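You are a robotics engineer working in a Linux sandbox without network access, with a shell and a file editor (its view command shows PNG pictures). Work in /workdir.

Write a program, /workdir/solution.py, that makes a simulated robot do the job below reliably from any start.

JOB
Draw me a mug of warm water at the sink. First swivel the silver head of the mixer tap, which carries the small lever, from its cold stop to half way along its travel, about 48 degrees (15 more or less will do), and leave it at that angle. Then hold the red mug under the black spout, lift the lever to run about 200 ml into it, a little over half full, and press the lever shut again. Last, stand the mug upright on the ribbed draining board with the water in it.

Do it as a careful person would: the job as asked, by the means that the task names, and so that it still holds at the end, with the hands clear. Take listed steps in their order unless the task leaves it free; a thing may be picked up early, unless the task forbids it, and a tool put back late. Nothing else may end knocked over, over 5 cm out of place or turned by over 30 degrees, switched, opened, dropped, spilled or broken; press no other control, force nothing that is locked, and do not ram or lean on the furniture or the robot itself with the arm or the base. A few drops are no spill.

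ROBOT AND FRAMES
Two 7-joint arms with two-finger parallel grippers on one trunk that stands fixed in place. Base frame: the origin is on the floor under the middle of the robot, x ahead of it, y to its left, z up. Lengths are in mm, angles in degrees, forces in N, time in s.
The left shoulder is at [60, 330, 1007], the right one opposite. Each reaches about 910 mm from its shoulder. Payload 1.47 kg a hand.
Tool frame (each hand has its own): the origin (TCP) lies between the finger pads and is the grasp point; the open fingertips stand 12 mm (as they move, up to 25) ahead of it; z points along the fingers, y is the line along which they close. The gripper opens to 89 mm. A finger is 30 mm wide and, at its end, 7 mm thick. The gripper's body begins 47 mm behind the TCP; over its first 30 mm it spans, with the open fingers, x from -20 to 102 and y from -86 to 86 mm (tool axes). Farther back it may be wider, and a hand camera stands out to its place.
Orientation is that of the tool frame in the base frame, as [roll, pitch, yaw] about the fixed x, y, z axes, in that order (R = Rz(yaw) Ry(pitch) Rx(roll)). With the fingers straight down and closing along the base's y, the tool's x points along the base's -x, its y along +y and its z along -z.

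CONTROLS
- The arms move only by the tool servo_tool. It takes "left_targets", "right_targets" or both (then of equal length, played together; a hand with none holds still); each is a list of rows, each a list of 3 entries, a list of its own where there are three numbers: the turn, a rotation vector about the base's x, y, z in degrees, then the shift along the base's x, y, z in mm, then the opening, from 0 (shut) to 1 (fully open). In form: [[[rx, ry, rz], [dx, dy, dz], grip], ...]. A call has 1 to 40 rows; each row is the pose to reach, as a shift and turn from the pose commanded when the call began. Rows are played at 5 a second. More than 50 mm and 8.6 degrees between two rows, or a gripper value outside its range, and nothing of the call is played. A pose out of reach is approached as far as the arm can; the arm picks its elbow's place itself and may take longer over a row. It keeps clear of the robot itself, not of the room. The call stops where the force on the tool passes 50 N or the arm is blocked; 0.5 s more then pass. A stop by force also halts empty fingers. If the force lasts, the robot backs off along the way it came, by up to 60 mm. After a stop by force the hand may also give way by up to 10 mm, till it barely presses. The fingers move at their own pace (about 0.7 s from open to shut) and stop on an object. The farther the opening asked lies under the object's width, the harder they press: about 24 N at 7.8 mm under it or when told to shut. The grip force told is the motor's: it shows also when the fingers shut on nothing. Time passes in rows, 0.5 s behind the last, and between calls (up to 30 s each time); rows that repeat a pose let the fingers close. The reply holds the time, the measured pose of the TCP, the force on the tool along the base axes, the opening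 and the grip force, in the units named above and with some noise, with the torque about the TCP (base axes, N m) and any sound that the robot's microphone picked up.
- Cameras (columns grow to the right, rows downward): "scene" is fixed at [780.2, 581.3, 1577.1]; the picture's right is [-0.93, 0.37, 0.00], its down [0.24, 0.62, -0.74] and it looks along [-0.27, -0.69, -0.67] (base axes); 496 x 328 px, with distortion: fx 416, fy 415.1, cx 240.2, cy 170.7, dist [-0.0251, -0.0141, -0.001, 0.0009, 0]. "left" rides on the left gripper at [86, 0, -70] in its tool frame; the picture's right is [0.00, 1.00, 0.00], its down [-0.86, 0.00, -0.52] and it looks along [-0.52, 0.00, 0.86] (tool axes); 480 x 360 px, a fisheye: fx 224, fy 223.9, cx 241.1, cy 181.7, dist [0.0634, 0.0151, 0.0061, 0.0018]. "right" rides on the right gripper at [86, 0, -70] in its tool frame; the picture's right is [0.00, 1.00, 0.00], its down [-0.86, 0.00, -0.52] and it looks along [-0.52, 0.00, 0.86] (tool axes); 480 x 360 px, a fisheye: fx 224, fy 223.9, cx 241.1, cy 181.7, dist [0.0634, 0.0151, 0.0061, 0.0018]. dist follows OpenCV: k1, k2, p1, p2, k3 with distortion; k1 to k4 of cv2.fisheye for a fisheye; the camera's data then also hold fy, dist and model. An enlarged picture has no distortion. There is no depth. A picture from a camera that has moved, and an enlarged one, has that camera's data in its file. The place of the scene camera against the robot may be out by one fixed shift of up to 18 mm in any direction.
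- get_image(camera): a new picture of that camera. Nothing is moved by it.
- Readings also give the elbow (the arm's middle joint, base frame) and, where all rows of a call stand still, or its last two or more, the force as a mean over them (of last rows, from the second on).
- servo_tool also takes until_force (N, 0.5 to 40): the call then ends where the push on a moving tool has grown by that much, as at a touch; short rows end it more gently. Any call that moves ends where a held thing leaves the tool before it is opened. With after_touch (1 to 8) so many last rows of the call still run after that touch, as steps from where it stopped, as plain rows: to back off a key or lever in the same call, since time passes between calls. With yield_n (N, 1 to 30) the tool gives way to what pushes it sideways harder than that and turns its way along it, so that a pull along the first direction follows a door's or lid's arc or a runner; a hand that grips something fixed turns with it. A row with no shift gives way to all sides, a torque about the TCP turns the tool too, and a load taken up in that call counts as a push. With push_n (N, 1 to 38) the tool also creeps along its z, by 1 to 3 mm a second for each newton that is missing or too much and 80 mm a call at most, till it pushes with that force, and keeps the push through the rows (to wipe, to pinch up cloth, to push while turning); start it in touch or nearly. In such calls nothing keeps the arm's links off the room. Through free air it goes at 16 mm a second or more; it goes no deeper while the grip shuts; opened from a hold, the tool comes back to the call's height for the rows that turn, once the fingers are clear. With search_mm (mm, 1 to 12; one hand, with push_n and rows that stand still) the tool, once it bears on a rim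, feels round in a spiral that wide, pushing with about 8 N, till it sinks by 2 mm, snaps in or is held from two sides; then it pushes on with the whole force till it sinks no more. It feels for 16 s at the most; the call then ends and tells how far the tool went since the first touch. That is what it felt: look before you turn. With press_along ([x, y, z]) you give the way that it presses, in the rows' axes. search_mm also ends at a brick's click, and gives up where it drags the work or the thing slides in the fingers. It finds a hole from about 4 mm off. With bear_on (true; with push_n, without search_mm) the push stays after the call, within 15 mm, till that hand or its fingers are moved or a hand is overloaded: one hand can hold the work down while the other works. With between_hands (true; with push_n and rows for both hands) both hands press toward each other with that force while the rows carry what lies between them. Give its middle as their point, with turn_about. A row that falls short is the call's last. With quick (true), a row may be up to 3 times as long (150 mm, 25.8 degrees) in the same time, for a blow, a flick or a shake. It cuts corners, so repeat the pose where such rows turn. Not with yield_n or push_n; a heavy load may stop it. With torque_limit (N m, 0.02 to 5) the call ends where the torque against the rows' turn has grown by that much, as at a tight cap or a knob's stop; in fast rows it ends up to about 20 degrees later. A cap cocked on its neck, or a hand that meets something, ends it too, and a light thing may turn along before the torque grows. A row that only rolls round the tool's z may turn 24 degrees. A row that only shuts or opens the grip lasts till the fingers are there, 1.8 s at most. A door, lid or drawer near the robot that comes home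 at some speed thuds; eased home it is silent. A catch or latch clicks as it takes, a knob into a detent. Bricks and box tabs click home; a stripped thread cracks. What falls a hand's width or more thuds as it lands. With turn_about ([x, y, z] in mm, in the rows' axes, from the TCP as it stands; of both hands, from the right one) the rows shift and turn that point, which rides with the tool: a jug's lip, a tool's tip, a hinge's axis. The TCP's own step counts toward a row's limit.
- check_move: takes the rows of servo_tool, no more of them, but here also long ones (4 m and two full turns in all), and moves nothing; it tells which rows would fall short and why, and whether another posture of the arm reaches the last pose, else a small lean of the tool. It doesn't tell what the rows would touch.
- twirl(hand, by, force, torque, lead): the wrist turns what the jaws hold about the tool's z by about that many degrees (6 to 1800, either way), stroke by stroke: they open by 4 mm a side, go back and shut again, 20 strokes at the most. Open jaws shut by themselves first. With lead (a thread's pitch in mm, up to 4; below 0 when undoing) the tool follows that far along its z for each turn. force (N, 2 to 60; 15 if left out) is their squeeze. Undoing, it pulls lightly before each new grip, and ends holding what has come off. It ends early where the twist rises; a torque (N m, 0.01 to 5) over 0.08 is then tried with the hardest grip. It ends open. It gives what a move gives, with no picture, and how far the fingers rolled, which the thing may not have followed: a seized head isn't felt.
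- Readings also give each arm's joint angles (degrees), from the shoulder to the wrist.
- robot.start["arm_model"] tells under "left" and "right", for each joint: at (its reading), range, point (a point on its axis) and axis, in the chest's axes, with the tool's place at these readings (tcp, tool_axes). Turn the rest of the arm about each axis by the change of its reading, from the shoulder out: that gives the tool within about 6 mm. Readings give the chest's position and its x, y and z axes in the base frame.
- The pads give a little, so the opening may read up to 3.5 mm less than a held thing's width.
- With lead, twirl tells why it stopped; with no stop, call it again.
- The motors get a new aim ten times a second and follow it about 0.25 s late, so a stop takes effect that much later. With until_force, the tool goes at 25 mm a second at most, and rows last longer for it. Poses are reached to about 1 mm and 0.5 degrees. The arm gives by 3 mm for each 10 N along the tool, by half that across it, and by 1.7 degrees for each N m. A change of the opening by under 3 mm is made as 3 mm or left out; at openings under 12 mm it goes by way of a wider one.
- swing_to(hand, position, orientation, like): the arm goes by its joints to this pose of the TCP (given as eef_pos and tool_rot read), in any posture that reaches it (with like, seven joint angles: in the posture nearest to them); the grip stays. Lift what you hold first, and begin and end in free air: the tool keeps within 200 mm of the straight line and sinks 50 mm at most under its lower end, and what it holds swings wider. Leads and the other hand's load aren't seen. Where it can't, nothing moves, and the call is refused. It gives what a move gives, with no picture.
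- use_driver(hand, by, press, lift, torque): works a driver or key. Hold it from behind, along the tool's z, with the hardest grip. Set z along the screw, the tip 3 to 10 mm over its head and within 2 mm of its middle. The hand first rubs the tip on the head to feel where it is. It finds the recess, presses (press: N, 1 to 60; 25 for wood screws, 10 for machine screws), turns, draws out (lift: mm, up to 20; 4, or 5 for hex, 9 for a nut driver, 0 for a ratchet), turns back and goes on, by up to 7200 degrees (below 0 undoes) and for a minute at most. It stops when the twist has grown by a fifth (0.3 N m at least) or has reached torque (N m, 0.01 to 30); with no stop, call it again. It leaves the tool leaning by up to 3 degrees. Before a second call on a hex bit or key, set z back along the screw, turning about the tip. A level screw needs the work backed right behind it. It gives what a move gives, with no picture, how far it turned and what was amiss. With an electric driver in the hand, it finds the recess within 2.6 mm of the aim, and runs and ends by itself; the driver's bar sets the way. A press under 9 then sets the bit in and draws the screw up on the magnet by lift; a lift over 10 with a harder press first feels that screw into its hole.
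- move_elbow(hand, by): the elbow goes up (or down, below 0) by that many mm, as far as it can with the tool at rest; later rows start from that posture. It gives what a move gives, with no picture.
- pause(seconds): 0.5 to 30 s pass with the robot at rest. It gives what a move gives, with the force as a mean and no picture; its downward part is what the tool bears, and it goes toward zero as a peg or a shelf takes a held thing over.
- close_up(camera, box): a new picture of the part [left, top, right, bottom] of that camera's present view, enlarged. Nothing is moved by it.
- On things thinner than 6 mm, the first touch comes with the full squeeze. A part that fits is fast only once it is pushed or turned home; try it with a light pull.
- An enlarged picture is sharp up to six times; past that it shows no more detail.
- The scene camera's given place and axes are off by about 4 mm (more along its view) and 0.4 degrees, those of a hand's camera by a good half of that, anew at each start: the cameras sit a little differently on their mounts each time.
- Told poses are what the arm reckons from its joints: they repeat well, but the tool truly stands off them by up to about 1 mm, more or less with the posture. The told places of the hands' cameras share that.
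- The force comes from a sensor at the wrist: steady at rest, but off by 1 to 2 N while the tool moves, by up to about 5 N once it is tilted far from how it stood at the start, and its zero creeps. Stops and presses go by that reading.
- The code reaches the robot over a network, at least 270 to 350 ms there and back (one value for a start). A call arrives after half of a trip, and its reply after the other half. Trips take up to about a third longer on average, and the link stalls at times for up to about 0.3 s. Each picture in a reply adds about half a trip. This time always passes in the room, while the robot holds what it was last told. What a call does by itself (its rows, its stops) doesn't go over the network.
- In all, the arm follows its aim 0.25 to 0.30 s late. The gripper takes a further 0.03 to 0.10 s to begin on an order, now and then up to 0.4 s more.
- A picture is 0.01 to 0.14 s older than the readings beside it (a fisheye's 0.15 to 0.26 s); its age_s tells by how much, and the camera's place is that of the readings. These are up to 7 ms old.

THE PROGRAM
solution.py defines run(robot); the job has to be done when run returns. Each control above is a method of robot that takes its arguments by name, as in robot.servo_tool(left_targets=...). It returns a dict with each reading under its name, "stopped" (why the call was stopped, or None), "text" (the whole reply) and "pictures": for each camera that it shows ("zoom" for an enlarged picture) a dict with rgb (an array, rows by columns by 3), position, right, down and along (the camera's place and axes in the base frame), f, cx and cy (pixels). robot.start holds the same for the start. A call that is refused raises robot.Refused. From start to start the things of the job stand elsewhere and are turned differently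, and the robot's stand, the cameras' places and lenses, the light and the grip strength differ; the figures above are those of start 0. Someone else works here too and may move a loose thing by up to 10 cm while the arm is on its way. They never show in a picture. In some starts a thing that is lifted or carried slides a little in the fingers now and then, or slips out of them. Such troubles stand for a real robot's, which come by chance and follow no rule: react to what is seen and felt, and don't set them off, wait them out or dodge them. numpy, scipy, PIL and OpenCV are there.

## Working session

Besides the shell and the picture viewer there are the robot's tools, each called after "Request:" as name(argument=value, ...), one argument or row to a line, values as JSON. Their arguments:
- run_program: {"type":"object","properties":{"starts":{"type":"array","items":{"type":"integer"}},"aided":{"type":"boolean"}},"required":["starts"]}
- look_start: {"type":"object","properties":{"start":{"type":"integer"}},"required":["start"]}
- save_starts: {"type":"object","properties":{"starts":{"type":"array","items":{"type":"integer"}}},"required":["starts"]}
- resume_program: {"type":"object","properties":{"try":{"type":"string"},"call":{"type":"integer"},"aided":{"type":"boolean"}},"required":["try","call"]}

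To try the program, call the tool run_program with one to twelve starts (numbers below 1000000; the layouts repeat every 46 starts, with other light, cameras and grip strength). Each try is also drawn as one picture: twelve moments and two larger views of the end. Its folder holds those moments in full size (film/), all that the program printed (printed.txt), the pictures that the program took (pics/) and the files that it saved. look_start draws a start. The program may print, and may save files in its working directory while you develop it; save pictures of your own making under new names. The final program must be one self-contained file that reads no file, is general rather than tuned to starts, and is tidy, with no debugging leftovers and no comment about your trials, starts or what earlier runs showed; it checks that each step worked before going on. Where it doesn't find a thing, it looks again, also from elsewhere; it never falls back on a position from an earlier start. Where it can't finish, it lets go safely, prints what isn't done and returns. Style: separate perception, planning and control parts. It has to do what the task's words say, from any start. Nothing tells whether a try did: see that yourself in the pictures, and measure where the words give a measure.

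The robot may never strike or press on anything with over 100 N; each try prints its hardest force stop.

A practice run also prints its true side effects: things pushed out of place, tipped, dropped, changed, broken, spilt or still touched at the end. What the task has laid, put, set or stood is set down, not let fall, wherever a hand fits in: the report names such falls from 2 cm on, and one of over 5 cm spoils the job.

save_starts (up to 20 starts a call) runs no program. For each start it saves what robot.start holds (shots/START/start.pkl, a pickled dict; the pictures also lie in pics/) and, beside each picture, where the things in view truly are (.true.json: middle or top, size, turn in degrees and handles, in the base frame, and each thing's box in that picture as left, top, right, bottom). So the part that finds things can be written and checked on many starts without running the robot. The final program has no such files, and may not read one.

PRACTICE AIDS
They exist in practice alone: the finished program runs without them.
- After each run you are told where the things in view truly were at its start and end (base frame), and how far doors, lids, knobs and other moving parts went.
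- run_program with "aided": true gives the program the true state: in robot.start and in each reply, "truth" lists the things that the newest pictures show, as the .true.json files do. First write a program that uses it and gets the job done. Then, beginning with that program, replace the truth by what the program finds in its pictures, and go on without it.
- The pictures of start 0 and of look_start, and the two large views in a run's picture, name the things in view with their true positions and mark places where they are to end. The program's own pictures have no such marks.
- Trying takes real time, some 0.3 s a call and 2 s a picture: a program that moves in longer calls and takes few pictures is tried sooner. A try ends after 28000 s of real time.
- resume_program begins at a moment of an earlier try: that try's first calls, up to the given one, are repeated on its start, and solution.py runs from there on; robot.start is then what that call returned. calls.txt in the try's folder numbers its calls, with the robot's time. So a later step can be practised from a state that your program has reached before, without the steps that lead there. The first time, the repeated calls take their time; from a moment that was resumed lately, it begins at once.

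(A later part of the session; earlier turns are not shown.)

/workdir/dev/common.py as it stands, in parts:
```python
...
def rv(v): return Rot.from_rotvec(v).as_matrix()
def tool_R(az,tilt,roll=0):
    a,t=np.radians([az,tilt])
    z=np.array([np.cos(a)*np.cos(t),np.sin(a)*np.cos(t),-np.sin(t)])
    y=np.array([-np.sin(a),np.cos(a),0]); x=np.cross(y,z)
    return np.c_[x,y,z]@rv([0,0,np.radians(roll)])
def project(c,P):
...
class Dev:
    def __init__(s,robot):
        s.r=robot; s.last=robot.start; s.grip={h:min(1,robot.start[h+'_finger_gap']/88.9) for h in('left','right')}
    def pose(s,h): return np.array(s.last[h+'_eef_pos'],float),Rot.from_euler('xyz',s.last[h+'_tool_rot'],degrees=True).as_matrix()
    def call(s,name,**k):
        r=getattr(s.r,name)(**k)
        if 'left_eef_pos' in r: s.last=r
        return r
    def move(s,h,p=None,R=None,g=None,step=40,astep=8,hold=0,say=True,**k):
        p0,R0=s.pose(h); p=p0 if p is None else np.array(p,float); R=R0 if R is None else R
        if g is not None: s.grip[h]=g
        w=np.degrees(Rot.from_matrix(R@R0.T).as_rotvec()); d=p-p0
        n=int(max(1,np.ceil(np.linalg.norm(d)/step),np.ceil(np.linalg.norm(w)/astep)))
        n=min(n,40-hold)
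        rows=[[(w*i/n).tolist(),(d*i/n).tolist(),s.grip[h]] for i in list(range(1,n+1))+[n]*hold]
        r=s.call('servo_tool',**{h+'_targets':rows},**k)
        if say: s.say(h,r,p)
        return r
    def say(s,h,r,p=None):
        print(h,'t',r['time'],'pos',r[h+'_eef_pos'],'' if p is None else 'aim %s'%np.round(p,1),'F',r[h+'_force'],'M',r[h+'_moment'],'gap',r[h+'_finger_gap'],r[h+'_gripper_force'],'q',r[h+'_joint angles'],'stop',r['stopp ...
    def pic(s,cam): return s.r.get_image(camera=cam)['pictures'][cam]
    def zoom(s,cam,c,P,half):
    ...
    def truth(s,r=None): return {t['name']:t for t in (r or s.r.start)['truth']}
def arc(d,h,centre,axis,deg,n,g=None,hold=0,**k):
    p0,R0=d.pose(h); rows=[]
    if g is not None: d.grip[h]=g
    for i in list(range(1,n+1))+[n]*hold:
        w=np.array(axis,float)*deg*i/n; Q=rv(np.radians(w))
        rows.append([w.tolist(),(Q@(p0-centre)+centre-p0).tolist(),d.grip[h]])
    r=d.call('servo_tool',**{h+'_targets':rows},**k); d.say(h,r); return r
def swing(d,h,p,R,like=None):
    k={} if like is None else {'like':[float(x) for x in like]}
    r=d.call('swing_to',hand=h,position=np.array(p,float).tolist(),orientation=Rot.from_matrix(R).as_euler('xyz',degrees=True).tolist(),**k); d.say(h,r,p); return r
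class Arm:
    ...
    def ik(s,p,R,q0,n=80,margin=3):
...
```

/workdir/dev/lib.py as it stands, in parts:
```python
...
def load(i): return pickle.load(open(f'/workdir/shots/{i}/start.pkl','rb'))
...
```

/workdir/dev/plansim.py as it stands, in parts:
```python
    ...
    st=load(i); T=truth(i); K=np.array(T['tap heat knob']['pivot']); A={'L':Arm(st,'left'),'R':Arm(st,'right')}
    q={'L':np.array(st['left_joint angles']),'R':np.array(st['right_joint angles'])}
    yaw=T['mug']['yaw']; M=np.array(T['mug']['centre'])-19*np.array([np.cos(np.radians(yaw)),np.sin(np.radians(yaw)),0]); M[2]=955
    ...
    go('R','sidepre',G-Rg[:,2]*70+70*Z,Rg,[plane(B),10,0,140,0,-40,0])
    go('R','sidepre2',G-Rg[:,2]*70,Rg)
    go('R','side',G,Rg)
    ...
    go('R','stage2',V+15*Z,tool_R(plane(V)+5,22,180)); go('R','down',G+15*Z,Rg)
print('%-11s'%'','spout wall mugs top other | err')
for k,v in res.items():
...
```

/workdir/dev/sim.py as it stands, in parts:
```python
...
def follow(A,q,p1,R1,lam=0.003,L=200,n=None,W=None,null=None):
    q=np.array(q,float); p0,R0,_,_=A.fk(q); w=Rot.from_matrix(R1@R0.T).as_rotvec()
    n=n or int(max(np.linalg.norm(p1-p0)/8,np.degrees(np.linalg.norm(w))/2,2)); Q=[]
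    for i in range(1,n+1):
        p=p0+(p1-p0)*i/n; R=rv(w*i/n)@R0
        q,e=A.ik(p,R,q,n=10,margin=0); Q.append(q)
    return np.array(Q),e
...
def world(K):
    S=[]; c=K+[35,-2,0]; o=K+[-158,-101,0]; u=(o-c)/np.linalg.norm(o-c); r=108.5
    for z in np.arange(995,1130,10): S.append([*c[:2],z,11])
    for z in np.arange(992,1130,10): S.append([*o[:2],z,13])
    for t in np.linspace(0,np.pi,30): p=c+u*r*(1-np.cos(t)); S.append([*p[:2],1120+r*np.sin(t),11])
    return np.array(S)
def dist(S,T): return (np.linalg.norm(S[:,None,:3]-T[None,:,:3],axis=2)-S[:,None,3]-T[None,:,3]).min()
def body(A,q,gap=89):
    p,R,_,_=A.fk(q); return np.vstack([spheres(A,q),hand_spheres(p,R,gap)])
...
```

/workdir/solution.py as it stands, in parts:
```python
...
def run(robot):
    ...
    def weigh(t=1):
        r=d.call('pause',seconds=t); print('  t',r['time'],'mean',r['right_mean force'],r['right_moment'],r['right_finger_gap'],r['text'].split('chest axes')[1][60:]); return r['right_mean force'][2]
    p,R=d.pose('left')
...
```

```bash
cd /workdir; ls runs/008_start0 runs/008_start0/film; cat runs/008_start0/printed.txt | cut -c1-260 | head -80
```

```text
runs/008_start0:
calls.txt
film
film.png
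pics
printed.txt
solution.py

runs/008_start0/film:
00_0s.png
01_20s.png
02_38s.png
03_51s.png
04_69s.png
05_83s.png
06_93s.png
07_109s.png
08_130s.png
09_148s.png
10_177s.png
11_191s.png
left t 1.8 pos [372.5, 119.9, 1229.5] aim [ 372.6  120.2 1229.6] F [-0.2, 0.0, 0.0] M [-0.01, -0.03, 0.0] gap 88.9 0.0 q [30.7, -11.1, 2.7, 84.6, 0.4, 106.7, -56.2] stop None
left t 3.9 pos [372.6, 120.5, 1229.8] aim [ 372.5  119.9 1229.5] F [-0.1, 0.1, 0.1] M [-0.01, -0.02, 0.0] gap 88.9 0.1 q [21.4, -11.5, 10.2, 84.7, 1.8, 106.6, 31.6] stop None
left t 6.8 pos [684.7, 8.7, 1056.3] aim [ 685.    9. 1056.] F [-0.8, 0.9, -1.0] M [-0.03, -0.21, -0.1] gap 64.1 0.0 q [20.9, 17.9, 11.9, 100.6, -92.3, 30.2, 103.5] stop None
left t 9.5 pos [783.0, -60.6, 956.1] aim [781.6 -61.  955.6] F [-0.5, 0.8, -0.9] M [-0.03, -0.16, -0.08] gap 64.1 0.1 q [25.6, 49.5, 11.4, 68.0, -94.2, 33.8, 101.3] stop None
left t 12.1 pos [794.4, -70.0, 945.5] aim [795.2 -70.5 947.2] F [-0.6, 1.1, -1.1] M [-0.01, -0.19, -0.13] gap 64.1 0.0 q [31.4, 58.7, 10.5, 54.6, -88.7, 47.0, 74.0] stop None
left t 14.6 pos [829.7, -64.1, 933.1] aim [829.6 -63.9 932.6] F [-0.4, 1.0, -1.3] M [-0.01, -0.21, -0.12] gap 64.1 0.1 q [30.8, 70.9, 11.6, 36.3, -85.6, 46.2, 65.2] stop None
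left t 16.6 pos [829.6, -63.7, 933.2] aim [829.7 -64.1 933.1] F [-0.7, 2.9, -0.8] M [-0.02, -0.06, -0.55] gap 41.8 23.9 q [30.8, 70.7, 11.6, 36.5, -85.7, 46.3, 65.3] stop None
left t 20.3 pos [829.6, -57.1, 933.4]  F [-3.7, 5.8, 1.3] M [0.04, -0.17, -0.02] gap 41.8 24.4 q [22.4, 60.7, 8.0, 53.4, -97.2, 17.8, 123.3] stop None
left t 22.7 pos [829.6, -57.0, 933.4] aim [829.6 -57.1 933.4] F [-0.9, 0.5, -0.4] M [-0.01, -0.11, -0.02] gap 62.3 0.0 q [22.4, 60.7, 8.0, 53.5, -97.1, 17.7, 123.2] stop None
left t 24.2 pos [784.6, -49.7, 952.5] aim [784.2 -49.  952.7] F [-0.9, 0.4, -0.4] M [-0.01, -0.12, -0.02] gap 62.3 0.1 q [24.6, 47.6, 4.6, 70.7, -106.9, 17.8, 137.3] stop None
left t 26.2 pos [684.5, 8.4, 1055.5] aim [ 685.    9. 1056.] F [-0.6, 0.6, -0.8] M [-0.01, -0.14, -0.06] gap 62.3 0.0 q [27.7, 17.8, 4.3, 100.5, -90.5, 29.4, 103.8] stop None
left t 29.4 pos [520.4, 379.7, 1199.8] aim [ 520.  380. 1200.] F [-1.2, 0.4, -0.7] M [-0.02, -0.19, 0.0] gap 62.3 0.0 q [41.2, -48.5, -39.4, 134.7, -35.1, 32.4, 8.4] stop None
[  61.27903947  -14.46192892  -11.97682436  136.59503371  -44.17938834
   17.97591135 -128.88209072] 0
right t 32.4 pos [404.5, 68.2, 1044.2] aim [ 404.2   68.1 1044.6] F [-0.2, -0.1, -0.3] M [0.04, -0.06, 0.0] gap 88.9 0.1 q [61.1, -14.4, -11.8, 136.5, -45.0, 18.1, -128.2] stop None
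right t 34.9 pos [451.0, 100.4, 988.6] aim [450.6 100.6 988. ] F [0.3, -0.3, 0.1] M [0.02, 0.02, 0.03] gap 88.9 0.0 q [57.4, 1.4, -12.7, 129.0, -51.8, 8.4, -121.1] stop None
  t 38.0 mean [-0.16, -0.02, 0.01] [0.02, -0.03, 0.0] 88.9 
right t 41.7 pos [490.8, 128.8, 940.1] aim [491.1 129.  938.5] F [-1.2, 0.4, 1.7] M [-0.08, 0.01, -0.05] gap 88.9 0.1 q [56.9, 15.2, -15.4, 119.6, -58.9, 2.1, -113.4] stop None
  t 43.5 mean [-0.33, 0.75, 2.63] [-0.08, 0.08, -0.03] 88.9 
{'tap heat knob': 48.7, 'tap lever': 0.0, 'tap spout': 0.0} {'name': 'mug', 'centre': [494.0, 133.0, 907.0], 'size': [116.0, 78.0, 95.0], 'yaw': 59.0, 'tilt': 0, 'foot_top_z': [860.0, 955.0], 'handles': [[522.0, 179.0, 915.0]]}
right t 46.9 pos [490.9, 128.5, 939.2] aim [490.7 128.5 939.7] F [0.8, -1.2, 1.4] M [-0.12, 0.04, 0.05] gap 77.0 23.9 q [56.4, 15.3, -14.8, 119.6, -58.1, 2.5, -114.4] stop None
  t 48.8 mean [0.71, -0.99, 1.27] [-0.16, 0.01, 0.01] 77.0 
right t 51.0 pos [491.1, 129.8, 956.4] aim [491.1 129.  956.5] F [-0.1, 0.1, -3.2] M [0.02, -0.04, 0.0] gap 77.0 24.0 q [54.9, 13.3, -12.3, 119.7, -54.9, 4.6, -117.6] stop None
  t 52.9 mean [0.13, -0.01, -2.89] [0.0, -0.01, 0.0] 77.0 
{'tap heat knob': 48.7, 'tap lever': 0.0, 'tap spout': 0.0} {'name': 'mug', 'centre': [492.0, 140.0, 925.0], 'size': [116.0, 78.0, 95.0], 'yaw': 61.0, 'tilt': 1, 'foot_top_z': [877.0, 973.0], 'handles': [[517.0, 187.0, 933.0]]}
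right t 62.0 pos [553.4, -141.0, 956.7] aim [ 575.7 -233.8  956.5] F [0.0, 0.2, -2.8] M [-0.02, 0.0, -0.02] gap 78.5 24.0 q [-81.8, 16.7, 92.6, 140.1, -61.1, -1.9, -145.9] stop stopped in row 16 (right hand): the arm was blocked (forearm on something outside);
  t 63.9 mean [-0.11, 0.12, -2.76] [-0.01, 0.0, -0.01] 78.5 
stops so far: 1
right t 66.4 pos [585.6, -153.6, 948.5] aim [ 636.3 -198.8  938.5] F [-0.2, -0.1, -2.6] M [0.0, 0.0, -0.01] gap 78.5 24.0 q [-65.1, 18.0, 74.5, 134.9, -61.1, -2.1, -148.4] stop stopped in row 5 (right hand): the arm was blocked (forearm on something outside); 
right t 68.9 pos [616.9, -157.0, 946.8] aim [ 688.3 -168.8  938.5] F [-0.1, 0.0, -2.9] M [0.01, -0.01, -0.01] gap 78.5 24.0 q [-54.4, 21.1, 64.4, 129.7, -56.7, -0.6, -154.0] stop stopped in row 4 (right hand): the arm was blocked (forearm on something outside)
  t 70.8 mean [-0.08, 0.06, -2.86] [0.01, 0.0, 0.01] 78.5 
hardest press of base, trunk or arm so far: 69 N
stops so far: 3
{'tap heat knob': 48.7, 'tap spout': 0.0, 'tap lever': 0.0} {'name': 'mug', 'centre': [622.0, -146.0, 896.0], 'size': [116.0, 78.0, 95.0], 'yaw': 60.0, 'tilt': 2, 'foot_top_z': [846.0, 946.0], 'handles': [[649.0, -99.0, 903.0]]}
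left t 76.1 pos [644.1, 59.4, 1107.0] aim [ 645.   59. 1106.] F [-1.0, 0.2, -0.2] M [0.0, -0.1, 0.04] gap 35.6 0.1 q [14.1, 5.3, 3.2, 109.5, -99.0, -2.4, 97.7] stop None
left t 80.2 pos [790.3, -39.9, 1019.6] aim [ 789.4  -39.3 1019.6] F [-1.1, 0.4, -0.4] M [-0.02, -0.12, 0.02] gap 35.6 0.2 q [15.5, 44.1, 11.3, 70.5, -87.4, 6.6, 81.9] stop None
left t 83.5 pos [838.1, -57.3, 994.7] aim [838.8 -57.3 995.1] F [-1.1, 0.4, -0.4] M [-0.03, -0.12, 0.02] gap 35.6 0.0 q [14.9, 59.8, 18.5, 51.9, -75.1, 11.0, 61.8] stop None
left t 85.5 pos [838.1, -57.2, 995.0] aim [838.1 -57.3 994.7] F [-1.2, 0.5, -0.1] M [-0.07, -0.11, 0.07] gap 10.1 23.8 q [14.9, 59.7, 18.4, 51.9, -75.2, 11.0, 61.9] stop None
  t 87.4 mean [-0.12, 0.1, -2.72] [0.0, 0.01, 0.0] 78.5 t press of base, trunk or arm so far: 69 N
stops so far: 3
  t 89.4 mean [-0.14, 0.1, -2.68] [0.0, 0.02, 0.0] 78.5 t press of base, trunk or arm so far: 69 N
stops so far: 3
  t 91.3 mean [-0.17, 0.13, -2.67] [-0.02, 0.01, -0.02] 78.5 t press of base, trunk or arm so far: 69 N
stops so far: 3
left t 92.6 pos [831.6, -56.3, 994.3] aim [829.2 -57.2 994.4] F [5.2, -1.9, 0.5] M [-0.15, -0.12, 0.07] gap 10.1 24.2 q [15.1, 57.7, 16.7, 54.7, -77.4, 9.7, 63.1] stop None
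{'tap heat knob': 50.0, 'tap lever': 4.9, 'tap spout': 0.0} {'name': 'mug', 'centre': [622.0, -146.0, 896.0], 'size': [116.0, 78.0, 95.0], 'yaw': 60.0, 'tilt': 2, 'foot_top_z': [846.0, 946.0], 'handles': [[649.0, -99.0, 903.0]]}
  t 95.6 mean [-0.2, 0.12, -2.65] [-0.01, 0.01, -0.01] 78.5 
hardest press of base, trunk or arm so far: 69 N
stops so far: 3
  t 97.5 mean [-0.18, 0.13, -2.66] [0.0, 0.0, -0.02] 78.5 
hardest press of base, trunk or arm so far: 69 N
stops so far: 3
  t 99.5 mean [-0.19, 0.1, -2.66] [-0.02, 0.01, -0.02] 78.5 
hardest press of base, trunk or arm so far: 69 N
stops so far: 3
  t 101.4 mean [-0.18, 0.11, -2.68] [-0.02, 0.0, -0.03] 78.5 
hardest press of base, trunk or arm so far: 69 N
stops so far: 3
left t 102.9 pos [827.7, -56.3, 994.1] aim [825.9 -57.2 993.8] F [5.4, -0.4, 0.0] M [-0.11, -0.14, 0.07] gap 9.7 24.0 q [15.4, 56.5, 15.9, 56.2, -78.4, 9.9, 63.6] stop None
{'tap heat knob': 49.5, 'tap lever': 7.7, 'tap spout': 0.0} {'name': 'mug', 'centre': [622.0, -146.0, 896.0], 'size': [116.0, 78.0, 95.0], 'yaw': 60.0, 'tilt': 2, 'foot_top_z': [846.0, 946.0], 'handles': [[649.0, -99.0, 903.0]]}
  t 104.9 mean [-0.2, 0.1, -2.63] [-0.01, 0.02, -0.01] 78.5 
hardest press of base, trunk or arm so far: 69 N
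stops so far: 3
  t 106.3 mean [-0.2, 0.08, -2.63] [-0.01, 0.01, -0.02] 78.5 
hardest press of base, trunk or arm so far: 69 N
stops so far: 3
  t 107.8 mean [-0.18, 0.1, -2.66] [-0.01, 0.02, -0.01] 78.5 
hardest press of base, trunk or arm so far: 69 N
stops so far: 3
  t 109.2 mean [-0.17, 0.09, -2.66] [-0.01, 0.02, -0.02] 78.5 
hardest press of base, trunk or arm so far: 69 N
stops so far: 3
  t 110.5 mean [-0.18, 0.09, -2.65] [0.0, 0.02, 0.0] 78.5 
hardest press of base, trunk or arm so far: 69 N
stops so far: 3
  t 111.9 mean [-0.19, 0.1, -2.66] [-0.01, 0.0, -0.01] 78.5 
hardest press of base, trunk or arm so far: 69 N
stops so far: 3
  t 113.3 mean [-0.17, 0.12, -2.66] [-0.01, -0.01, -0.01] 78.5 
hardest press of base, trunk or arm so far: 69 N
```

```bash
cd /workdir/dev; cat > plansim2.py <<'EOF'
from sim import *
import sys
X=np.array([1.,0,0]); Z=np.array([0,0,1.])
def rep(A,Q,K,gap,other=None):
    W=world(K); r=np.full(5,999.)
    for q in Q[::max(1,len(Q)//12)].tolist()+[Q[-1]]:
        S=body(A,np.array(q),gap); d=S[:,:3]-K
        m=(d[:,0]-S[:,3]<-255)&(d[:,0]+S[:,3]>-450)&(d[:,1]+S[:,3]>20)&(d[:,1]-S[:,3]<350)
        r=np.minimum(r,[dist(S,W),(d[:,1]-S[:,3]+460).min(),(S[m,2]-S[m,3]-955).min() if m.any() else 999,(S[:,2]-S[:,3]-860).min(),dist(S,other) if other is not None else 999])
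    return r
def plane(p,s=-330): return np.degrees(np.arctan2(p[1]-s,p[0]-60))
res={}
st=load(0); A={'L':Arm(st,'left'),'R':Arm(st,'right')}
for kx in (708,758,808,858):
  for ky in (-11,-61,-111):
    K=np.array([kx,ky,926.])
    q={'L':np.array([-20,-22,0,103,0,68,0.]),'R':np.array([8,-17,0,75,0,121,0.])}
    def go(h,name,p,R,seed=None,gap=89):
        o='L' if h=='R' else 'R'; p=np.array(p,float)
        if seed is None: Q,e=follow(A[h],q[h],p,R)
        else: q1,e=A[h].ik(p,R,seed,150); Q=np.linspace(q[h],q1,25)[1:]
        q[h]=Q[-1]; res.setdefault(h+' '+name,[]).append(np.r_[rep(A[h],Q,K,gap,body(A[o],q[o])),e,q[h]])
    best=None
    for dy in range(120,260,5):
        B=K+[-335,dy,29]; r=np.hypot(B[0]-60,B[1]+330); c=abs(r-620)
        if best is None or c<best[0]: best=(c,B,r)
    B=best[1]; print(K,B-K,round(best[2]),round(plane(B)))
    Rg=tool_R(plane(B),22,180); G=B-30*Z-6*Rg[:,2]
    go('R','sidepre',G-Rg[:,2]*60+90*Z,Rg,[plane(B),10,0,140,0,-40,0])
    go('R','sidepre2',G-Rg[:,2]*70,Rg)
    go('R','side',G,Rg)
    S=K+[-166,-104,0]; Rs=tool_R(plane(S)+5,22,180); u=Rs[:,2]*[1,1,0]; V=S-u*80
    go('R','stage',V+15*Z,tool_R(plane(V)+5,22,180)); go('R','fill',S,Rs,gap=78)
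    go('R','stage2',V+15*Z,tool_R(plane(V)+5,22,180),gap=78); go('R','down',G+15*Z,Rg)
    go('R','off',G-Rg[:,2]*70,Rg)
    go('R','off2',G-Rg[:,2]*60+90*Z,Rg)
print('%-11s'%'','spout wall mugs top other | err')
for k,v in res.items():
    v=np.array(v); print('%-11s'%k,v[:,:5].min(0).astype(int),'%.0f'%v[:,5].max(),' '.join('%d..%d'%(a,b) for a,b in zip(v[:,6:].min(0),v[:,6:].max(0))))
print(np.array(res['R sidepre'])[:,:5].round(0))
EOF
python plansim2.py
```

```text
[708. -11. 926.] [-335.  215.   29.] 619 60
[708. -61. 926.] [-335.  255.   29.] 610 59
[ 708. -111.  926.] [-335.  255.   29.] 568 57
[758. -11. 926.] [-335.  185.   29.] 621 54
[758. -61. 926.] [-335.  235.   29.] 621 54
[ 758. -111.  926.] [-335.  255.   29.] 597 53
[808. -11. 926.] [-335.  145.   29.] 621 48
[808. -61. 926.] [-335.  195.   29.] 621 48
[ 808. -111.  926.] [-335.  245.   29.] 621 48
[858. -11. 926.] [-335.  120.   29.] 638 43
[858. -61. 926.] [-335.  145.   29.] 621 42
[ 858. -111.  926.] [-335.  195.   29.] 621 42
            spout wall mugs top other | err
R sidepre   [  0  21  56 101 150] 0 41..59 -10..1 0..0 143..157 0..0 -34..-33 0..0
R sidepre2  [201  88 -29  65 143] 0 41..59 6..15 0..0 146..160 0..0 -54..-49 0..0
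R side      [189  88 -55  39 145] 0 41..59 20..27 0..0 131..146 0..0 -54..-47 0..0
R stage     [ 59  60 -55  39 157] 0 17..35 2..21 -25..-10 139..173 -14..-14 -63..-49 2..9
R fill      [ 16  65 999  37 389] 0 16..35 15..32 -23..-8 122..158 -15..-14 -62..-44 8..12
R stage2    [ 24  60 999  39 390] 0 17..36 2..21 -25..-10 139..173 -14..-14 -63..-49 2..9
R down      [ 58  63 -41  52 149] 0 41..59 16..25 0..0 132..146 0..0 -51..-45 0..0
R off       [188  88 -39  55 145] 0 41..59 6..15 0..0 146..160 0..0 -54..-49 0..0
R off2      [201  84 -21  73 143] 0 41..59 -10..1 0..0 143..157 0..0 -34..-33 0..0
[[  0.  21.  57. 102. 151.]
 [  9.  71.  57. 102. 156.]
 [ 39. 120.  57. 102. 182.]
 [ 21.  22.  57. 102. 196.]
 [ 42.  72.  57. 102. 196.]
 [ 60. 121.  57. 102. 210.]
 [ 51.  22.  57. 102. 247.]
 [ 65.  72.  57. 102. 247.]
 [ 90. 122.  57. 102. 247.]
 [ 80.  22.  57. 102. 294.]
 [ 91.  72.  57. 102. 304.]
 [111. 122.  57. 102. 304.]]
```

```bash
cd /workdir/dev; cat > plansim3.py <<'EOF'
from sim import *
import sys
X=np.array([1.,0,0]); Z=np.array([0,0,1.])
def rep(A,Q,K,gap,other=None):
    W=world(K); r=np.full(5,999.)
    for q in Q[::max(1,len(Q)//12)].tolist()+[Q[-1]]:
        S=body(A,np.array(q),gap); d=S[:,:3]-K
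        m=(d[:,0]-S[:,3]<-255)&(d[:,0]+S[:,3]>-450)&(d[:,1]+S[:,3]>20)&(d[:,1]-S[:,3]<350)
        r=np.minimum(r,[dist(S,W),(d[:,1]-S[:,3]+460).min(),(S[m,2]-S[m,3]-955).min() if m.any() else 999,(S[:,2]-S[:,3]-860).min(),dist(S,other) if other is not None else 999])
    return r
def plane(p,s=-330): return np.degrees(np.arctan2(p[1]-s,p[0]-60))
res={}
seed=eval(sys.argv[1])
seen=set()
for i in range(46):
    st=load(i); T=truth(i); K=np.array(T['tap heat knob']['pivot']); A={'L':Arm(st,'left'),'R':Arm(st,'right')}
    key=(K[0],round(K[1]/50))
    q={'L':np.array(st['left_joint angles']),'R':np.array(st['right_joint angles'])}
    def go(h,name,p,R,seed=None,gap=89):
        o='L' if h=='R' else 'R'; p=np.array(p,float)
        if seed is None: Q,e=follow(A[h],q[h],p,R)
        else: q1,e=A[h].ik(p,R,seed,150); Q=np.linspace(q[h],q1,25)[1:]
        q[h]=Q[-1]; res.setdefault(h+' '+name,[]).append(np.r_[rep(A[h],Q,K,gap,body(A[o],q[o])),e,q[h]])
    go('R','park',[370,-290,1300],tool_R(8,90,180),[8,-15,0,75,0,120,0])
    go('L','s1',[520,280,1230],tool_R(-20,20,180),[-5,-10,0,130,0,-10,0])
    go('L','s2',[500,100,1230],tool_R(0,20,180),seed)
    if key in seen: continue
    seen.add(key)
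    C=K+[-13,0,0]; t=27; Rm=tool_R(0,t,180); R0=rv(X*np.radians(18))@Rm; R1=rv(-X*np.radians(30))@Rm
    go('L','high',C+[-200,130,200],Rm,seed,gap=64)
    go('L','view',C+[-130,50,100],Rm,gap=64)
    go('L','pre',C-Rm[:,2]*70+[0,12,0],Rm,gap=64); go('L','pre2',C-R0[:,2]*55,R0,gap=64); go('L','grip',C-R0[:,2]*17,R0,gap=64)
    go('L','turn',C-R1[:,2]*17,R1,gap=60); go('L','back0',C-R1[:,2]*50,R1,gap=60); go('L','back',C-Rm[:,2]*70+[0,12,0],Rm,gap=60); go('L','view2',C+[-130,50,100],Rm,gap=64)
    go('L','high2',C+[-200,130,200],Rm,gap=64)
    go('L','park',[480,500,1250],tool_R(20,60,180),[20,-22,0,103,0,68,0],gap=30)
    best=None
    for dy in range(120,260,5):
        B=K+[-335,dy,29]; r=np.hypot(B[0]-60,B[1]+330); c=abs(r-620)
        if best is None or c<best[0]: best=(c,B,r)
    B=best[1]; a=plane(B); u=np.array([np.cos(np.radians(a)),np.sin(np.radians(a)),0])
    Rg=tool_R(a,22,180); G=B-30*Z-6*Rg[:,2]
    go('R','via',np.array([60,-330,1200])+u*500,tool_R(a,70,180),[a,-5,0,95,0,70,0])
    go('R','sidepre',G-Rg[:,2]*60+90*Z,Rg,[plane(B),-5,0,150,0,-35,0])
    go('R','sidepre2',G-Rg[:,2]*70,Rg)
    go('R','side',G,Rg)
    go('R','lift',G+45*Z,Rg)
    S=K+[-166,-104,0]; Rs=tool_R(plane(S)+5,22,180); u=Rs[:,2]*[1,1,0]/np.cos(np.radians(22)); V=S-u*15+np.cross(Z,u)*85
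    Rv=tool_R(plane(V)+5,22,180)
    go('R','stage',V+45*Z,Rv,gap=78); go('R','stagel',V,Rv,gap=78); go('R','fill',S,Rs,gap=78)
    Rl=tool_R(-5,25,180); Gl=K+[-9,0,64]
    go('L','high3',C+[-200,130,200],Rm,seed,gap=30)
    go('L','lpre',Gl-Rl[:,2]*70+[0,10,0],Rl,gap=30); go('L','lever',Gl-Rl[:,2]*12,Rl,gap=10); go('L','leverup',Gl-Rl[:,2]*12-X*22,Rl,gap=10); go('L','lback',Gl-Rl[:,2]*70+[0,10,0],Rl,gap=30); go('L','high4',C+[-200,130,200],Rm,gap=30)
    go('L','park2',[480,500,1250],tool_R(20,60,180),[20,-22,0,103,0,68,0],gap=30)
    go('R','stage2l',V,Rv,gap=78);go('R','stage2',V+45*Z,Rv,gap=78); go('R','down',G+45*Z,Rg)
print('%-11s'%'','spout wall mugs top other | err')
for k,v in res.items():
    v=np.array(v); print('%-11s'%k,v[:,:5].min(0).astype(int),'%.0f'%v[:,5].max(),' '.join('%d..%d'%(a,b) for a,b in zip(v[:,6:].min(0),v[:,6:].max(0))))
EOF
python plansim3.py "[25,0,5,110,-85,35,90]" & python plansim3.py "[10,0,20,110,-95,45,90]" > /tmp/b.txt; wait; grep '^L' /tmp/b.txt
```

```text
            spout wall mugs top other | err
R park      [149   4 240 101  87] 0 7..7 -13..-13 0..0 72..72 0..0 120..120 0..0
L s1        [226 521 160 101 220] 0 33..33 -43..-43 -26..-25 144..144 -6..-6 6..6 -11..-11
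L s2        [145 482 242 101 252] 0 29..29 -29..-28 5..5 129..129 -67..-67 33..33 79..79
L high      [153 492 152 101 207] 0 21..32 -28..1 1..12 111..140 -77..-70 20..39 86..93
L view      [ 66 430  52 101 183] 0 24..33 0..26 4..15 92..126 -96..-86 26..43 100..114
L pre       [ 30 392  32  78 185] 0 25..34 19..47 4..13 69..111 -104..-86 27..43 97..122
L pre2      [ 20 368  30  62 177] 0 30..39 26..57 5..13 55..103 -96..-80 39..55 75..100
L grip      [ 20 369  32  46 184] 0 28..37 31..69 4..12 38..97 -98..-77 37..52 67..100
L turn      [ 23 375  24  39 207] 0 15..28 28..61 1..15 52..102 -135..-91 9..28 127..169
L back0     [ 57 410  16  43 235] 0 15..30 22..52 -3..16 63..109 -134..-102 8..29 142..171
L back      [ 32 394  18  54 200] 0 24..34 19..47 0..12 69..111 -104..-83 26..43 97..122
L view2     [ 30 396  32  84 183] 0 23..34 0..26 0..14 92..126 -96..-85 26..43 100..114
L high2     [ 72 435  57 101 183] 0 23..32 -28..1 0..12 111..140 -77..-70 21..39 85..93
L park      [188 540 161 101 214] 0 3..3 -24..-23 -18..-18 103..103 -10..-10 69..69 5..5
R via       [125  23 231 101 246] 0 41..59 -8..-8 0..0 94..94 0..0 74..74 0..0
R sidepre   [194  57  56 101 173] 0 41..59 -10..-1 0..0 146..157 0..0 -34..-33 0..0
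R sidepre2  [201  89 -29  65 166] 0 41..59 6..13 0..0 149..160 0..0 -54..-50 0..0
R side      [197  89 -55  39 169] 0 41..59 20..25 0..0 135..146 0..0 -54..-49 0..0
R lift      [194  89 -47  47 172] 0 41..59 11..18 0..0 136..147 0..0 -46..-42 0..0
R stage     [ 23  74 -11  82 182] 0 22..40 0..21 -19..-6 130..163 -15..-14 -52..-41 4..10
R stagel    [ 27  81 -17  37 387] 0 23..40 13..28 -19..-6 130..161 -13..-13 -63..-47 6..8
R fill      [ 16  86 -17  37 398] 0 17..35 15..30 -23..-9 126..158 -14..-14 -62..-46 8..11
L high3     [179 523 152 101 195] 0 21..32 -28..1 1..12 111..140 -77..-70 20..39 86..93
L lpre      [ 49 412  88 101  78] 0 23..32 12..42 3..12 70..111 -103..-83 20..36 90..116
L lever     [ 20 405  80 101  67] 0 22..31 24..59 4..11 47..99 -105..-75 20..35 77..115
L leverup   [ 30 405  82 101  58] 0 24..32 20..52 3..11 57..104 -105..-79 20..36 85..117
L lback     [ 49 401  80 101  62] 0 24..32 12..42 3..12 70..111 -103..-82 20..36 90..116
L high4     [ 51 417  88 101  80] 0 21..32 -28..1 1..12 111..140 -77..-70 20..39 85..93
L park2     [188 540 161 101 215] 0 3..3 -24..-23 -18..-18 103..103 -10..-10 69..69 5..5
R stage2l   [ 18  86 -17  37 390] 0 23..40 13..28 -19..-6 130..161 -13..-13 -63..-47 6..8
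R stage2    [ 23  74  -8  46 386] 0 22..40 0..21 -19..-6 130..163 -15..-14 -52..-41 4..10
R down      [ 26  76 -11  82 172] 0 41..59 11..18 0..0 136..147 0..0 -46..-42 0..0
L s1        [226 521 160 101 220] 0 33..33 -43..-43 -26..-25 144..144 -6..-6 6..6 -11..-11
L s2        [145 482 243 101 252] 0 16..16 -30..-30 14..14 130..130 -60..-60 28..28 75..75
L high      [153 492 152 101 207] 0 7..17 -29..2 13..25 111..141 -76..-65 18..35 82..91
L view      [ 66 430  52 101 183] 0 8..20 0..27 19..30 92..126 -97..-90 29..46 100..114
L pre       [ 30 392  32  78 185] 0 11..24 20..48 17..27 69..111 -106..-94 33..49 97..120
L pre2      [ 20 368  30  62 179] 0 18..31 28..58 17..26 54..103 -100..-90 45..61 75..99
L grip      [ 20 369  33  46 187] 0 17..31 33..69 17..25 37..98 -103..-87 43..58 67..99
L turn      [ 23 375  24  39 211] 0 2..20 31..62 17..31 53..103 -134..-103 15..34 126..162
L back0     [ 57 410  16  43 243] 0 1..19 24..52 15..32 65..110 -134..-110 16..35 137..165
L back      [ 32 394  18  54 201] 0 10..25 20..48 14..28 69..111 -107..-92 32..49 97..120
L view2     [ 30 396  32  84 183] 0 6..22 0..27 15..31 92..126 -97..-90 29..46 100..114
L high2     [ 72 435  57 101 183] 0 7..16 -30..2 14..25 111..141 -76..-63 18..35 81..91
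L park      [188 539 162 101 213] 0 3..3 -24..-23 -18..-18 103..103 -10..-10 69..69 5..5
L high3     [179 523 152 101 195] 0 7..17 -29..2 13..25 111..141 -76..-65 18..35 82..91
L lpre      [ 49 412  88 101  78] 0 10..21 13..43 17..27 70..111 -105..-91 25..41 90..114
L lever     [ 20 405  81 101  67] 0 11..23 25..60 17..25 47..100 -108..-85 25..41 78..113
L leverup   [ 30 405  82 101  58] 0 11..23 22..54 17..26 57..104 -108..-89 26..42 85..115
L lback     [ 49 401  80 101  62] 0 10..21 13..43 17..27 70..111 -105..-91 25..41 90..114
L high4     [ 51 417  88 101  80] 0 7..17 -30..2 14..25 111..141 -76..-64 18..35 82..91
L park2     [188 539 162 101 215] 0 3..3 -24..-23 -18..-18 103..103 -10..-10 69..69 5..5
```

```bash
cd /workdir; df -h . | tail -1; cat runs/008_start0/calls.txt | head -20; cat runs/008_start0/pics/0*zoom*.json | head -c 900; echo; cat shots/0/pics/000_scene.true.json | head -c 3000
```

```text
/dev/vda        252G  1.5G   80G   2% /
1 1.8 s servo_tool
2 3.9 s servo_tool
3 6.8 s servo_tool
4 9.5 s servo_tool
5 12.1 s servo_tool
6 14.6 s servo_tool
7 16.6 s servo_tool
8 20.3 s servo_tool
9 22.7 s servo_tool
10 24.2 s servo_tool
11 26.2 s servo_tool
12 29.4 s servo_tool
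13 32.4 s swing_to
14 32.8 s get_image
15 33.3 s close_up
16 34.9 s servo_tool
17 35.3 s get_image
18 35.9 s close_up
19 38.0 s pause
20 41.7 s servo_tool
{"position": [314.1, 4.9, 1034.3], "right": [-0.5725, 0.8199, -0.0039], "down": [0.1927, 0.1392, 0.9713], "along": [0.7969, 0.5553, -0.2377], "f": 596.1, "cx": 240.1, "cy": 424.7, "age_s": 0.206}{"position": [359.7, 37.1, 977.9], "right": [-0.5735, 0.8192, 0.0034], "down": [0.1996, 0.1357, 0.9704], "along": [0.7945, 0.5572, -0.2414], "f": 377.8, "cx": 240.0, "cy": 311.2, "age_s": 0.21}{"position": [780.2, 581.3, 1577.1], "right": [-0.9301, 0.3672, 0.0], "down": [0.245, 0.6206, -0.7448], "along": [-0.2735, -0.6928, -0.6673], "f": 954.4, "cx": 130.5, "cy": 13.0, "age_s": 0.058}{"position": [780.2, 581.3, 1577.1], "right": [-0.9301, 0.3672, 0.0], "down": [0.245, 0.6206, -0.7448], "along": [-0.2735, -0.6928, -0.6673], "f": 954.4, "cx": 130.5, "cy": 13.0, "age_s": 0.078}{"position": [512.6, 382.3, 1310.8], "right": [-0.1671, -0.9859, 0.0044], "down": [-0.9037, 0.1514, -0.4007], "along": [0.39
{"time_s": 0.0, "things": [{"name": "tap heat knob", "centre": [847.0, -61.0, 926.0], "handles": [[845.0, -61.0, 926.0]], "moves": "turns", "axis": [-1.0, 0.0, 0.0], "pivot": [858.0, -61.0, 926.0], "now": -0.0, "shut_open": [0.0, 95.0], "box": [87, 206, 103, 228]}, {"name": "mug", "centre": [494.0, 131.0, 907.0], "size": [116.0, 78.0, 95.0], "yaw": 57.0, "tilt": 0, "foot_top_z": [860.0, 955.0], "handles": [[523.0, 176.0, 915.0]], "box": [268, 206, 309, 266]}, {"name": "draining board", "top": [515.0, 135.0, 860.0], "size": [260.0, 170.0], "yaw": -90.0}, {"name": "tap spout", "centre": [793.0, -114.0, 1106.0], "handles": [[700.0, -162.0, 1020.0]], "moves": "turns", "axis": [0.0, 0.0, 1.0], "pivot": [893.0, -63.0, 970.0], "now": 0.0, "shut_open":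 [-100.0, 60.0], "box": [41, 80, 157, 214]}]}
```

View /workdir/runs/008_start0/film.png

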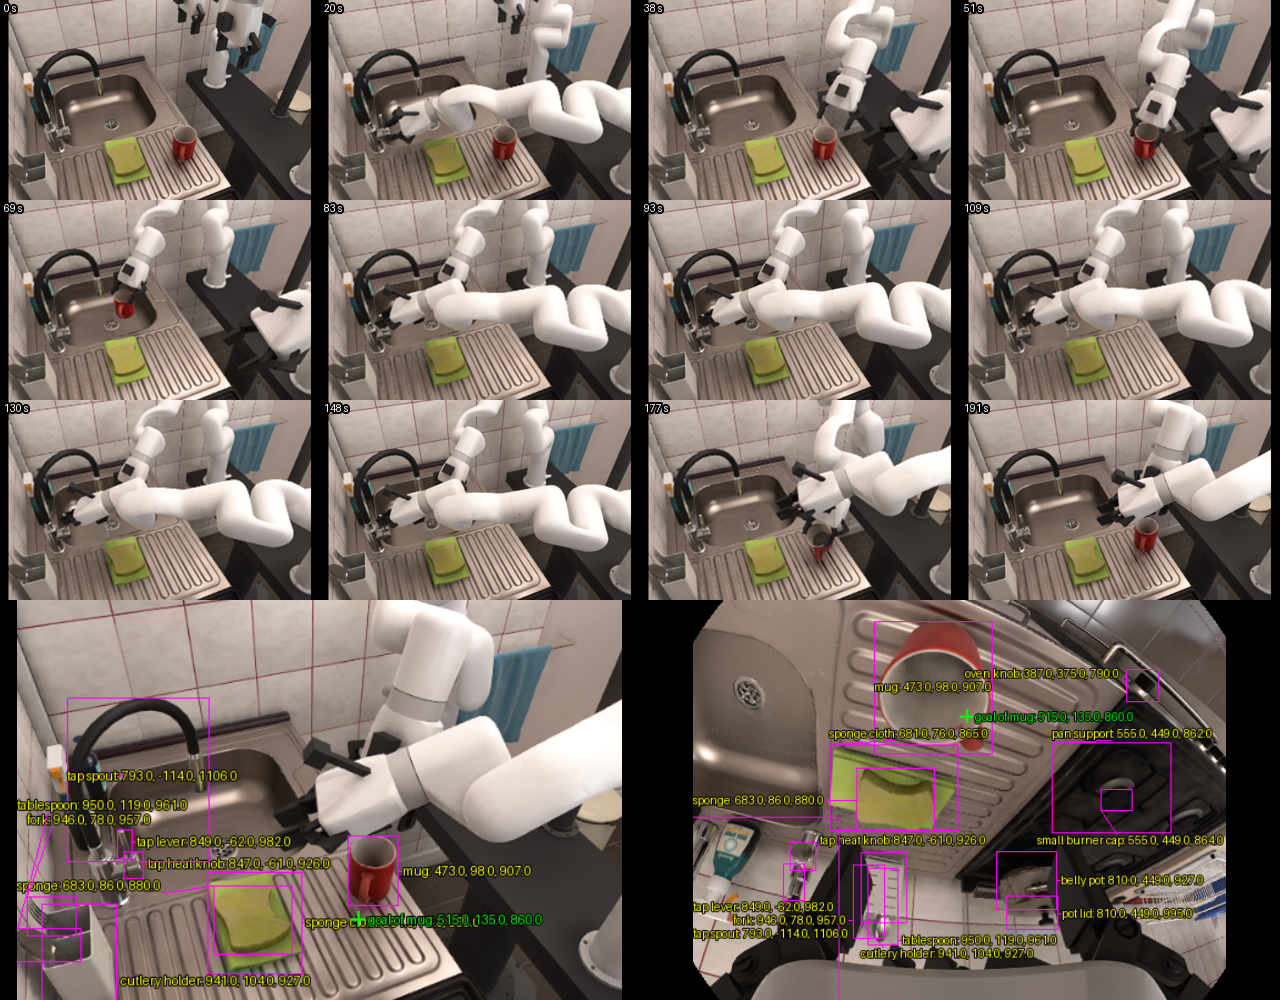

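```bash
cd /workdir; cat > dev/aided1.py <<'EOF'
X,Y,Z=np.eye(3)
def plane(p,s=-330): return np.degrees(np.arctan2(p[1]-s,p[0]-60))
def wrap(a): return (a+180)%360-180
def unit(a): return np.array([np.cos(np.radians(a)),np.sin(np.radians(a)),0])
SEED=[10,0,20,110,-95,45,90]
class Rec:
    def __init__(s,d): s.d=d; s.T=dict(d.truth()); s.views=[]
    def keep(s,label,r,cam):
        s.T.update(s.d.truth(r)); c=dict(r['pictures'][cam]); rgb=c.pop('rgb')
        s.views.append((label,c,cv2.imencode('.png',rgb[:,:,::-1])[1],dict(s.T),{k:v for k,v in s.d.last.items() if k not in('pictures','text','truth')}))
        pickle.dump(s.views,open('views.pkl','wb')); return r['pictures'][cam]
    def pic(s,label,cam): return s.keep(label,s.d.r.get_image(camera=cam),cam)
    def zoom(s,label,cam,c,P,half):
        u,v=project(c,P)[0]; H,W=c['rgb'].shape[:2]
        u=np.clip(u,half,W-half); v=np.clip(v,half,H-half)
        return s.keep(label,s.d.r.close_up(camera=cam,box=[int(u-half),int(v-half),int(u+half),int(v+half)]),'zoom')
    def mug(s):
        m=s.T['mug']; M=np.array(m['centre'])-19*unit(m['yaw']); M[2]=m['foot_top_z'][1]; print('   mug',M.round(1),m); return M,m['yaw']
    def tap(s): print('   tap',{n:s.T[n].get('now') for n in s.T if n.startswith('tap')})
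def smooth(d,h,poses,speed=120,**k):
    p0,R0=d.pose(h); P=[p0]+[p for p,_ in poses]; Rs=[R0]+[R for _,R in poses]
    L=np.r_[0,np.cumsum([max(np.linalg.norm(b-a),1e-3,4*np.degrees(Rot.from_matrix(Rb@Ra.T).magnitude())) for a,b,Ra,Rb in zip(P,P[1:],Rs,Rs[1:])])]
    n=int(np.clip(np.ceil(L[-1]/speed*5*1.5),3,40)); rows=[]
    for t in np.arange(1,n+1)/n:
        s=L[-1]*t*t*(3-2*t); i=min(np.searchsorted(L,s,'right')-1,len(poses)-1); f=(s-L[i])/(L[i+1]-L[i])
        R=rv(f*Rot.from_matrix(Rs[i+1]@Rs[i].T).as_rotvec())@Rs[i]
        rows.append([np.degrees(Rot.from_matrix(R@R0.T).as_rotvec()).tolist(),(P[i]+f*(P[i+1]-P[i])-p0).tolist(),d.grip[h]])
    r=d.call('servo_tool',**{h+'_targets':rows},**k); d.say(h,r,P[-1]); return r
def run(robot):
    d=Dev(robot); rec=Rec(d); L,Rt='left','right'
    def weigh(h=Rt,t=1):
        r=d.call('pause',seconds=t); print('  weigh t',r['time'],r[h+'_mean force'],r[h+'_moment'],r[h+'_finger_gap'],r['text'].split('chest axes')[1][75:].replace('\n',' ')); return r[h+'_mean force'][2]
    swing(d,Rt,[370,-290,1300],tool_R(8,90,180),[8,-15,0,75,0,120,0])
    swing(d,L,[560,300,1250],tool_R(-30,30,180),[10,-20,0,120,-60,30,60]); rec.pic('s1',L)
    swing(d,L,[500,100,1230],tool_R(0,20,180),SEED); rec.pic('s2',L)
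    K=np.array(rec.T['tap heat knob']['pivot']); C=K+[-13,0,0]; print('K',K)
    Rm=tool_R(0,27,180); R0=rv(X*np.radians(18))@Rm
    HIGH=C+[-200,130,200]; VIEW=C+[-130,50,100]; PRE=C-Rm[:,2]*70+[0,12,0]; N=K+[-158,-101,54]
    d.move(L,HIGH,Rm,g=0.72); c=rec.pic('high',L); rec.zoom('high_tap',L,c,K+[10,0,30],45); rec.zoom('high_noz',L,c,N+Z*35,45)
    d.move(L,VIEW,Rm); c=rec.pic('view',L); rec.zoom('view_tap',L,c,K+[10,0,30],70); rec.zoom('view_noz',L,c,N+Z*35,60)
    d.move(L,PRE,Rm); c=rec.pic('pre',L); rec.zoom('pre_tap',L,c,K+[0,-10,20],110)
    d.move(L,C-R0[:,2]*55,R0)
    d.move(L,C-R0[:,2]*17,R0,until_force=8,step=10)
    d.move(L,g=0.35,hold=2)
    arc(d,L,C,-X,48,12,hold=2)
    d.move(L,g=0.68,hold=1)
    p,R=d.pose(L); smooth(d,L,[(p-R[:,2]*35,R),(PRE,Rm)]); c=rec.pic('pre2',L); rec.zoom('pre2_tap',L,c,K+[0,-10,20],110); rec.tap()
    d.move(L,VIEW,Rm);  c=rec.pic('view2',L); rec.zoom('view2_tap',L,c,K+[10,0,30],70)
    d.move(L,HIGH,Rm,g=1)
    B=min((K+[-335,dy,29] for dy in range(120,251,5)),key=lambda B:abs(np.hypot(B[0]-60,B[1]+330)-620)); a=plane(B)
    O=K+[-320,190,0]; O[2]=1180
    swing(d,L,O,tool_R(0,80,180),[-plane(O,330),0,0,100,0,90,0]); rec.pic('board',L)
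    for attempt in range(4):
        M,yaw=rec.mug(); turn=wrap(a-yaw); al=plane(M,330)
        cands=[yaw+k+e for k in(0,180) for e in(-30,-15,0,15,30)]
        g=min(cands,key=lambda g:max(abs(wrap(g-al)),abs(wrap(g-al)+turn))+0.3*min(abs(wrap(g-yaw)),abs(wrap(g-yaw-180))))
        print('turn',turn,'grip az',wrap(g),'plane',al)
        Rg=tool_R(g,90,180)
        p,R=d.pose(L); d.move(L,M+Z*130,Rg); c=rec.pic('top130',L)
        d.move(L,M+Z*45,Rg); c=rec.pic('top45',L); rec.zoom('top45z',L,c,M,110)
        M2,_=rec.mug()
        if np.linalg.norm(M2-M)>4: continue
        r=d.move(L,M-Z*22,Rg,until_force=5,step=10); rec.pic('top_in',L); M2,_=rec.mug()
        if r['stopped'] or np.linalg.norm(M2-M)>6: d.move(L,M+Z*60); rec.pic('x',L); continue
        w0=weigh(L,0.5)
        d.move(L,g=0,hold=2); d.move(L,M-Z*10,step=5); weigh(L,0.5); rec.pic('top_held',L); rec.mug()
        n=int(abs(turn)//45)+1
        smooth(d,L,[(M+(B-M)*i/n-Z*10,tool_R(g+turn*i/n,90,180)) for i in range(1,n+1)]); weigh(L,0.5); rec.pic('top_held2',L); rec.mug()
        d.move(L,B-Z*32,step=3,until_force=4); d.move(L,g=1,hold=2); d.move(L,B+Z*45,step=20); rec.pic('top_left',L); M2,y2=rec.mug()
        if np.linalg.norm(M2-B)<30 and abs(wrap(y2-a))<25: break
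    d.move(L,B+Z*160)
    PARK=([480,500,1250],tool_R(20,60,180),[-20,-22,0,103,0,68,0]); swing(d,L,*PARK)
    swing(d,Rt,np.array([60,-330,1200])+unit(a)*500,tool_R(a,70,180),[a,-5,0,95,0,70,0]); rec.pic('via',Rt)
    M,yaw=rec.mug(); Rg=tool_R(plane(M),22,180); G=M-30*Z-6*Rg[:,2]
    swing(d,Rt,G-Rg[:,2]*60+90*Z,Rg,[a,-5,0,150,0,-35,0]); c=rec.pic('sidepre',Rt); rec.zoom('sideprez',Rt,c,M,70)
    for attempt in range(3):
        M,yaw=rec.mug(); Rg=tool_R(plane(M),22,180); G=M-30*Z-6*Rg[:,2]
        d.move(Rt,G-Rg[:,2]*70,Rg); c=rec.pic('side70',Rt); rec.zoom('side70z',Rt,c,M,100)
        M2,_=rec.mug()
        if np.linalg.norm(M2-M)>4: continue
        d.move(Rt,G,Rg,until_force=5,step=10); rec.pic('side_in',Rt); M2,_=rec.mug()
        if np.linalg.norm(M2-M)<8: break
        d.move(Rt,G-Rg[:,2]*70,Rg)
    weigh(Rt,0.5); d.move(Rt,g=0,hold=2); smooth(d,Rt,[(G+12*Z,Rg)]); weigh(Rt,0.5); rec.pic('held',Rt); rec.mug()
    smooth(d,Rt,[(G+45*Z,Rg)]); weigh(Rt,0.5); rec.pic('held2',Rt); rec.mug()
    S=K+[-166,-104,0]; Rs=tool_R(plane(S)+5,22,180); u=unit(plane(S)+5); V=S-u*15+np.cross(Z,u)*85; Rv=tool_R(plane(V)+5,22,180)
    smooth(d,Rt,[(V+45*Z,Rv)]); weigh(Rt,0.5)
    smooth(d,Rt,[(V+3*Z,Rv)]); c=rec.pic('stage',Rt); rec.zoom('stagez',Rt,c,N+Z*20,70); rec.mug()
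    smooth(d,Rt,[(S+3*Z,Rs)]); weigh(Rt,0.5); rec.pic('under',Rt); rec.mug()
    Rl=tool_R(-5,25,180); Gl=K+[-9,0,64]
    swing(d,L,HIGH,Rm,SEED); c=rec.pic('high3',L); rec.zoom('high3z',L,c,N,50)
    d.move(L,Gl-Rl[:,2]*70+10*Y,Rl,g=0.4); c=rec.pic('lpre',L); rec.zoom('lprez',L,c,Gl-20*Z,100)
    d.move(L,Gl-Rl[:,2]*12,Rl,until_force=8,step=10); d.move(L,g=0,hold=2); rec.pic('lgrip',L)
    p0,_=d.pose(L)
    def lever(deg,**k):
        rod=rv(-Y*np.radians(deg))@Z; z=Rl[:,2]; y=np.cross(z,rod); y/=np.linalg.norm(y)
        d.move(L,p0+64*(rod-Z),np.c_[np.cross(y,z),y,z],step=5,**k)
    for i in range(2): w0=weigh()
    lever(ANGLE); w=weigh(Rt,0.5); c=rec.pic('flow',Rt); rec.pic('x',L); rec.tap(); rec.mug()
    for i in range(30):
        w=weigh(Rt,0.5)
        if w0-w>1.7: break
    lever(-3)
    for i in range(3): w=weigh()
    print('filled',w0-w)
    d.move(L,g=0.4,hold=1); d.move(L,Gl-Rl[:,2]*70+10*Y,Rl);  c=rec.pic('lback',L); rec.zoom('lbackz',L,c,Gl-20*Z,100); rec.tap()
    d.move(L,HIGH,Rm); swing(d,L,*PARK); weigh(); rec.pic('full',Rt); rec.mug()
    smooth(d,Rt,[(V+3*Z,Rv),(V+45*Z,Rv)],80); rec.pic('full2',Rt)
    Rg=tool_R(a,22,180); G=B-30*Z-6*Rg[:,2]
    smooth(d,Rt,[(G+45*Z,Rg)],80); weigh(); rec.pic('full3',Rt); rec.mug()
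    smooth(d,Rt,[(G+15*Z,Rg)],80)
    d.move(Rt,G-Z*8,step=3,until_force=5); weigh(Rt,0.5)
    d.move(Rt,g=1,hold=2); smooth(d,Rt,[(G-Rg[:,2]*70,Rg),(G-Rg[:,2]*60+90*Z,Rg)]); c=rec.pic('end',Rt); rec.zoom('endz',Rt,c,B,70); rec.mug()
ANGLE=12
EOF
cat dev/common.py dev/aided1.py > solution.py
```

```text
(no output)
```

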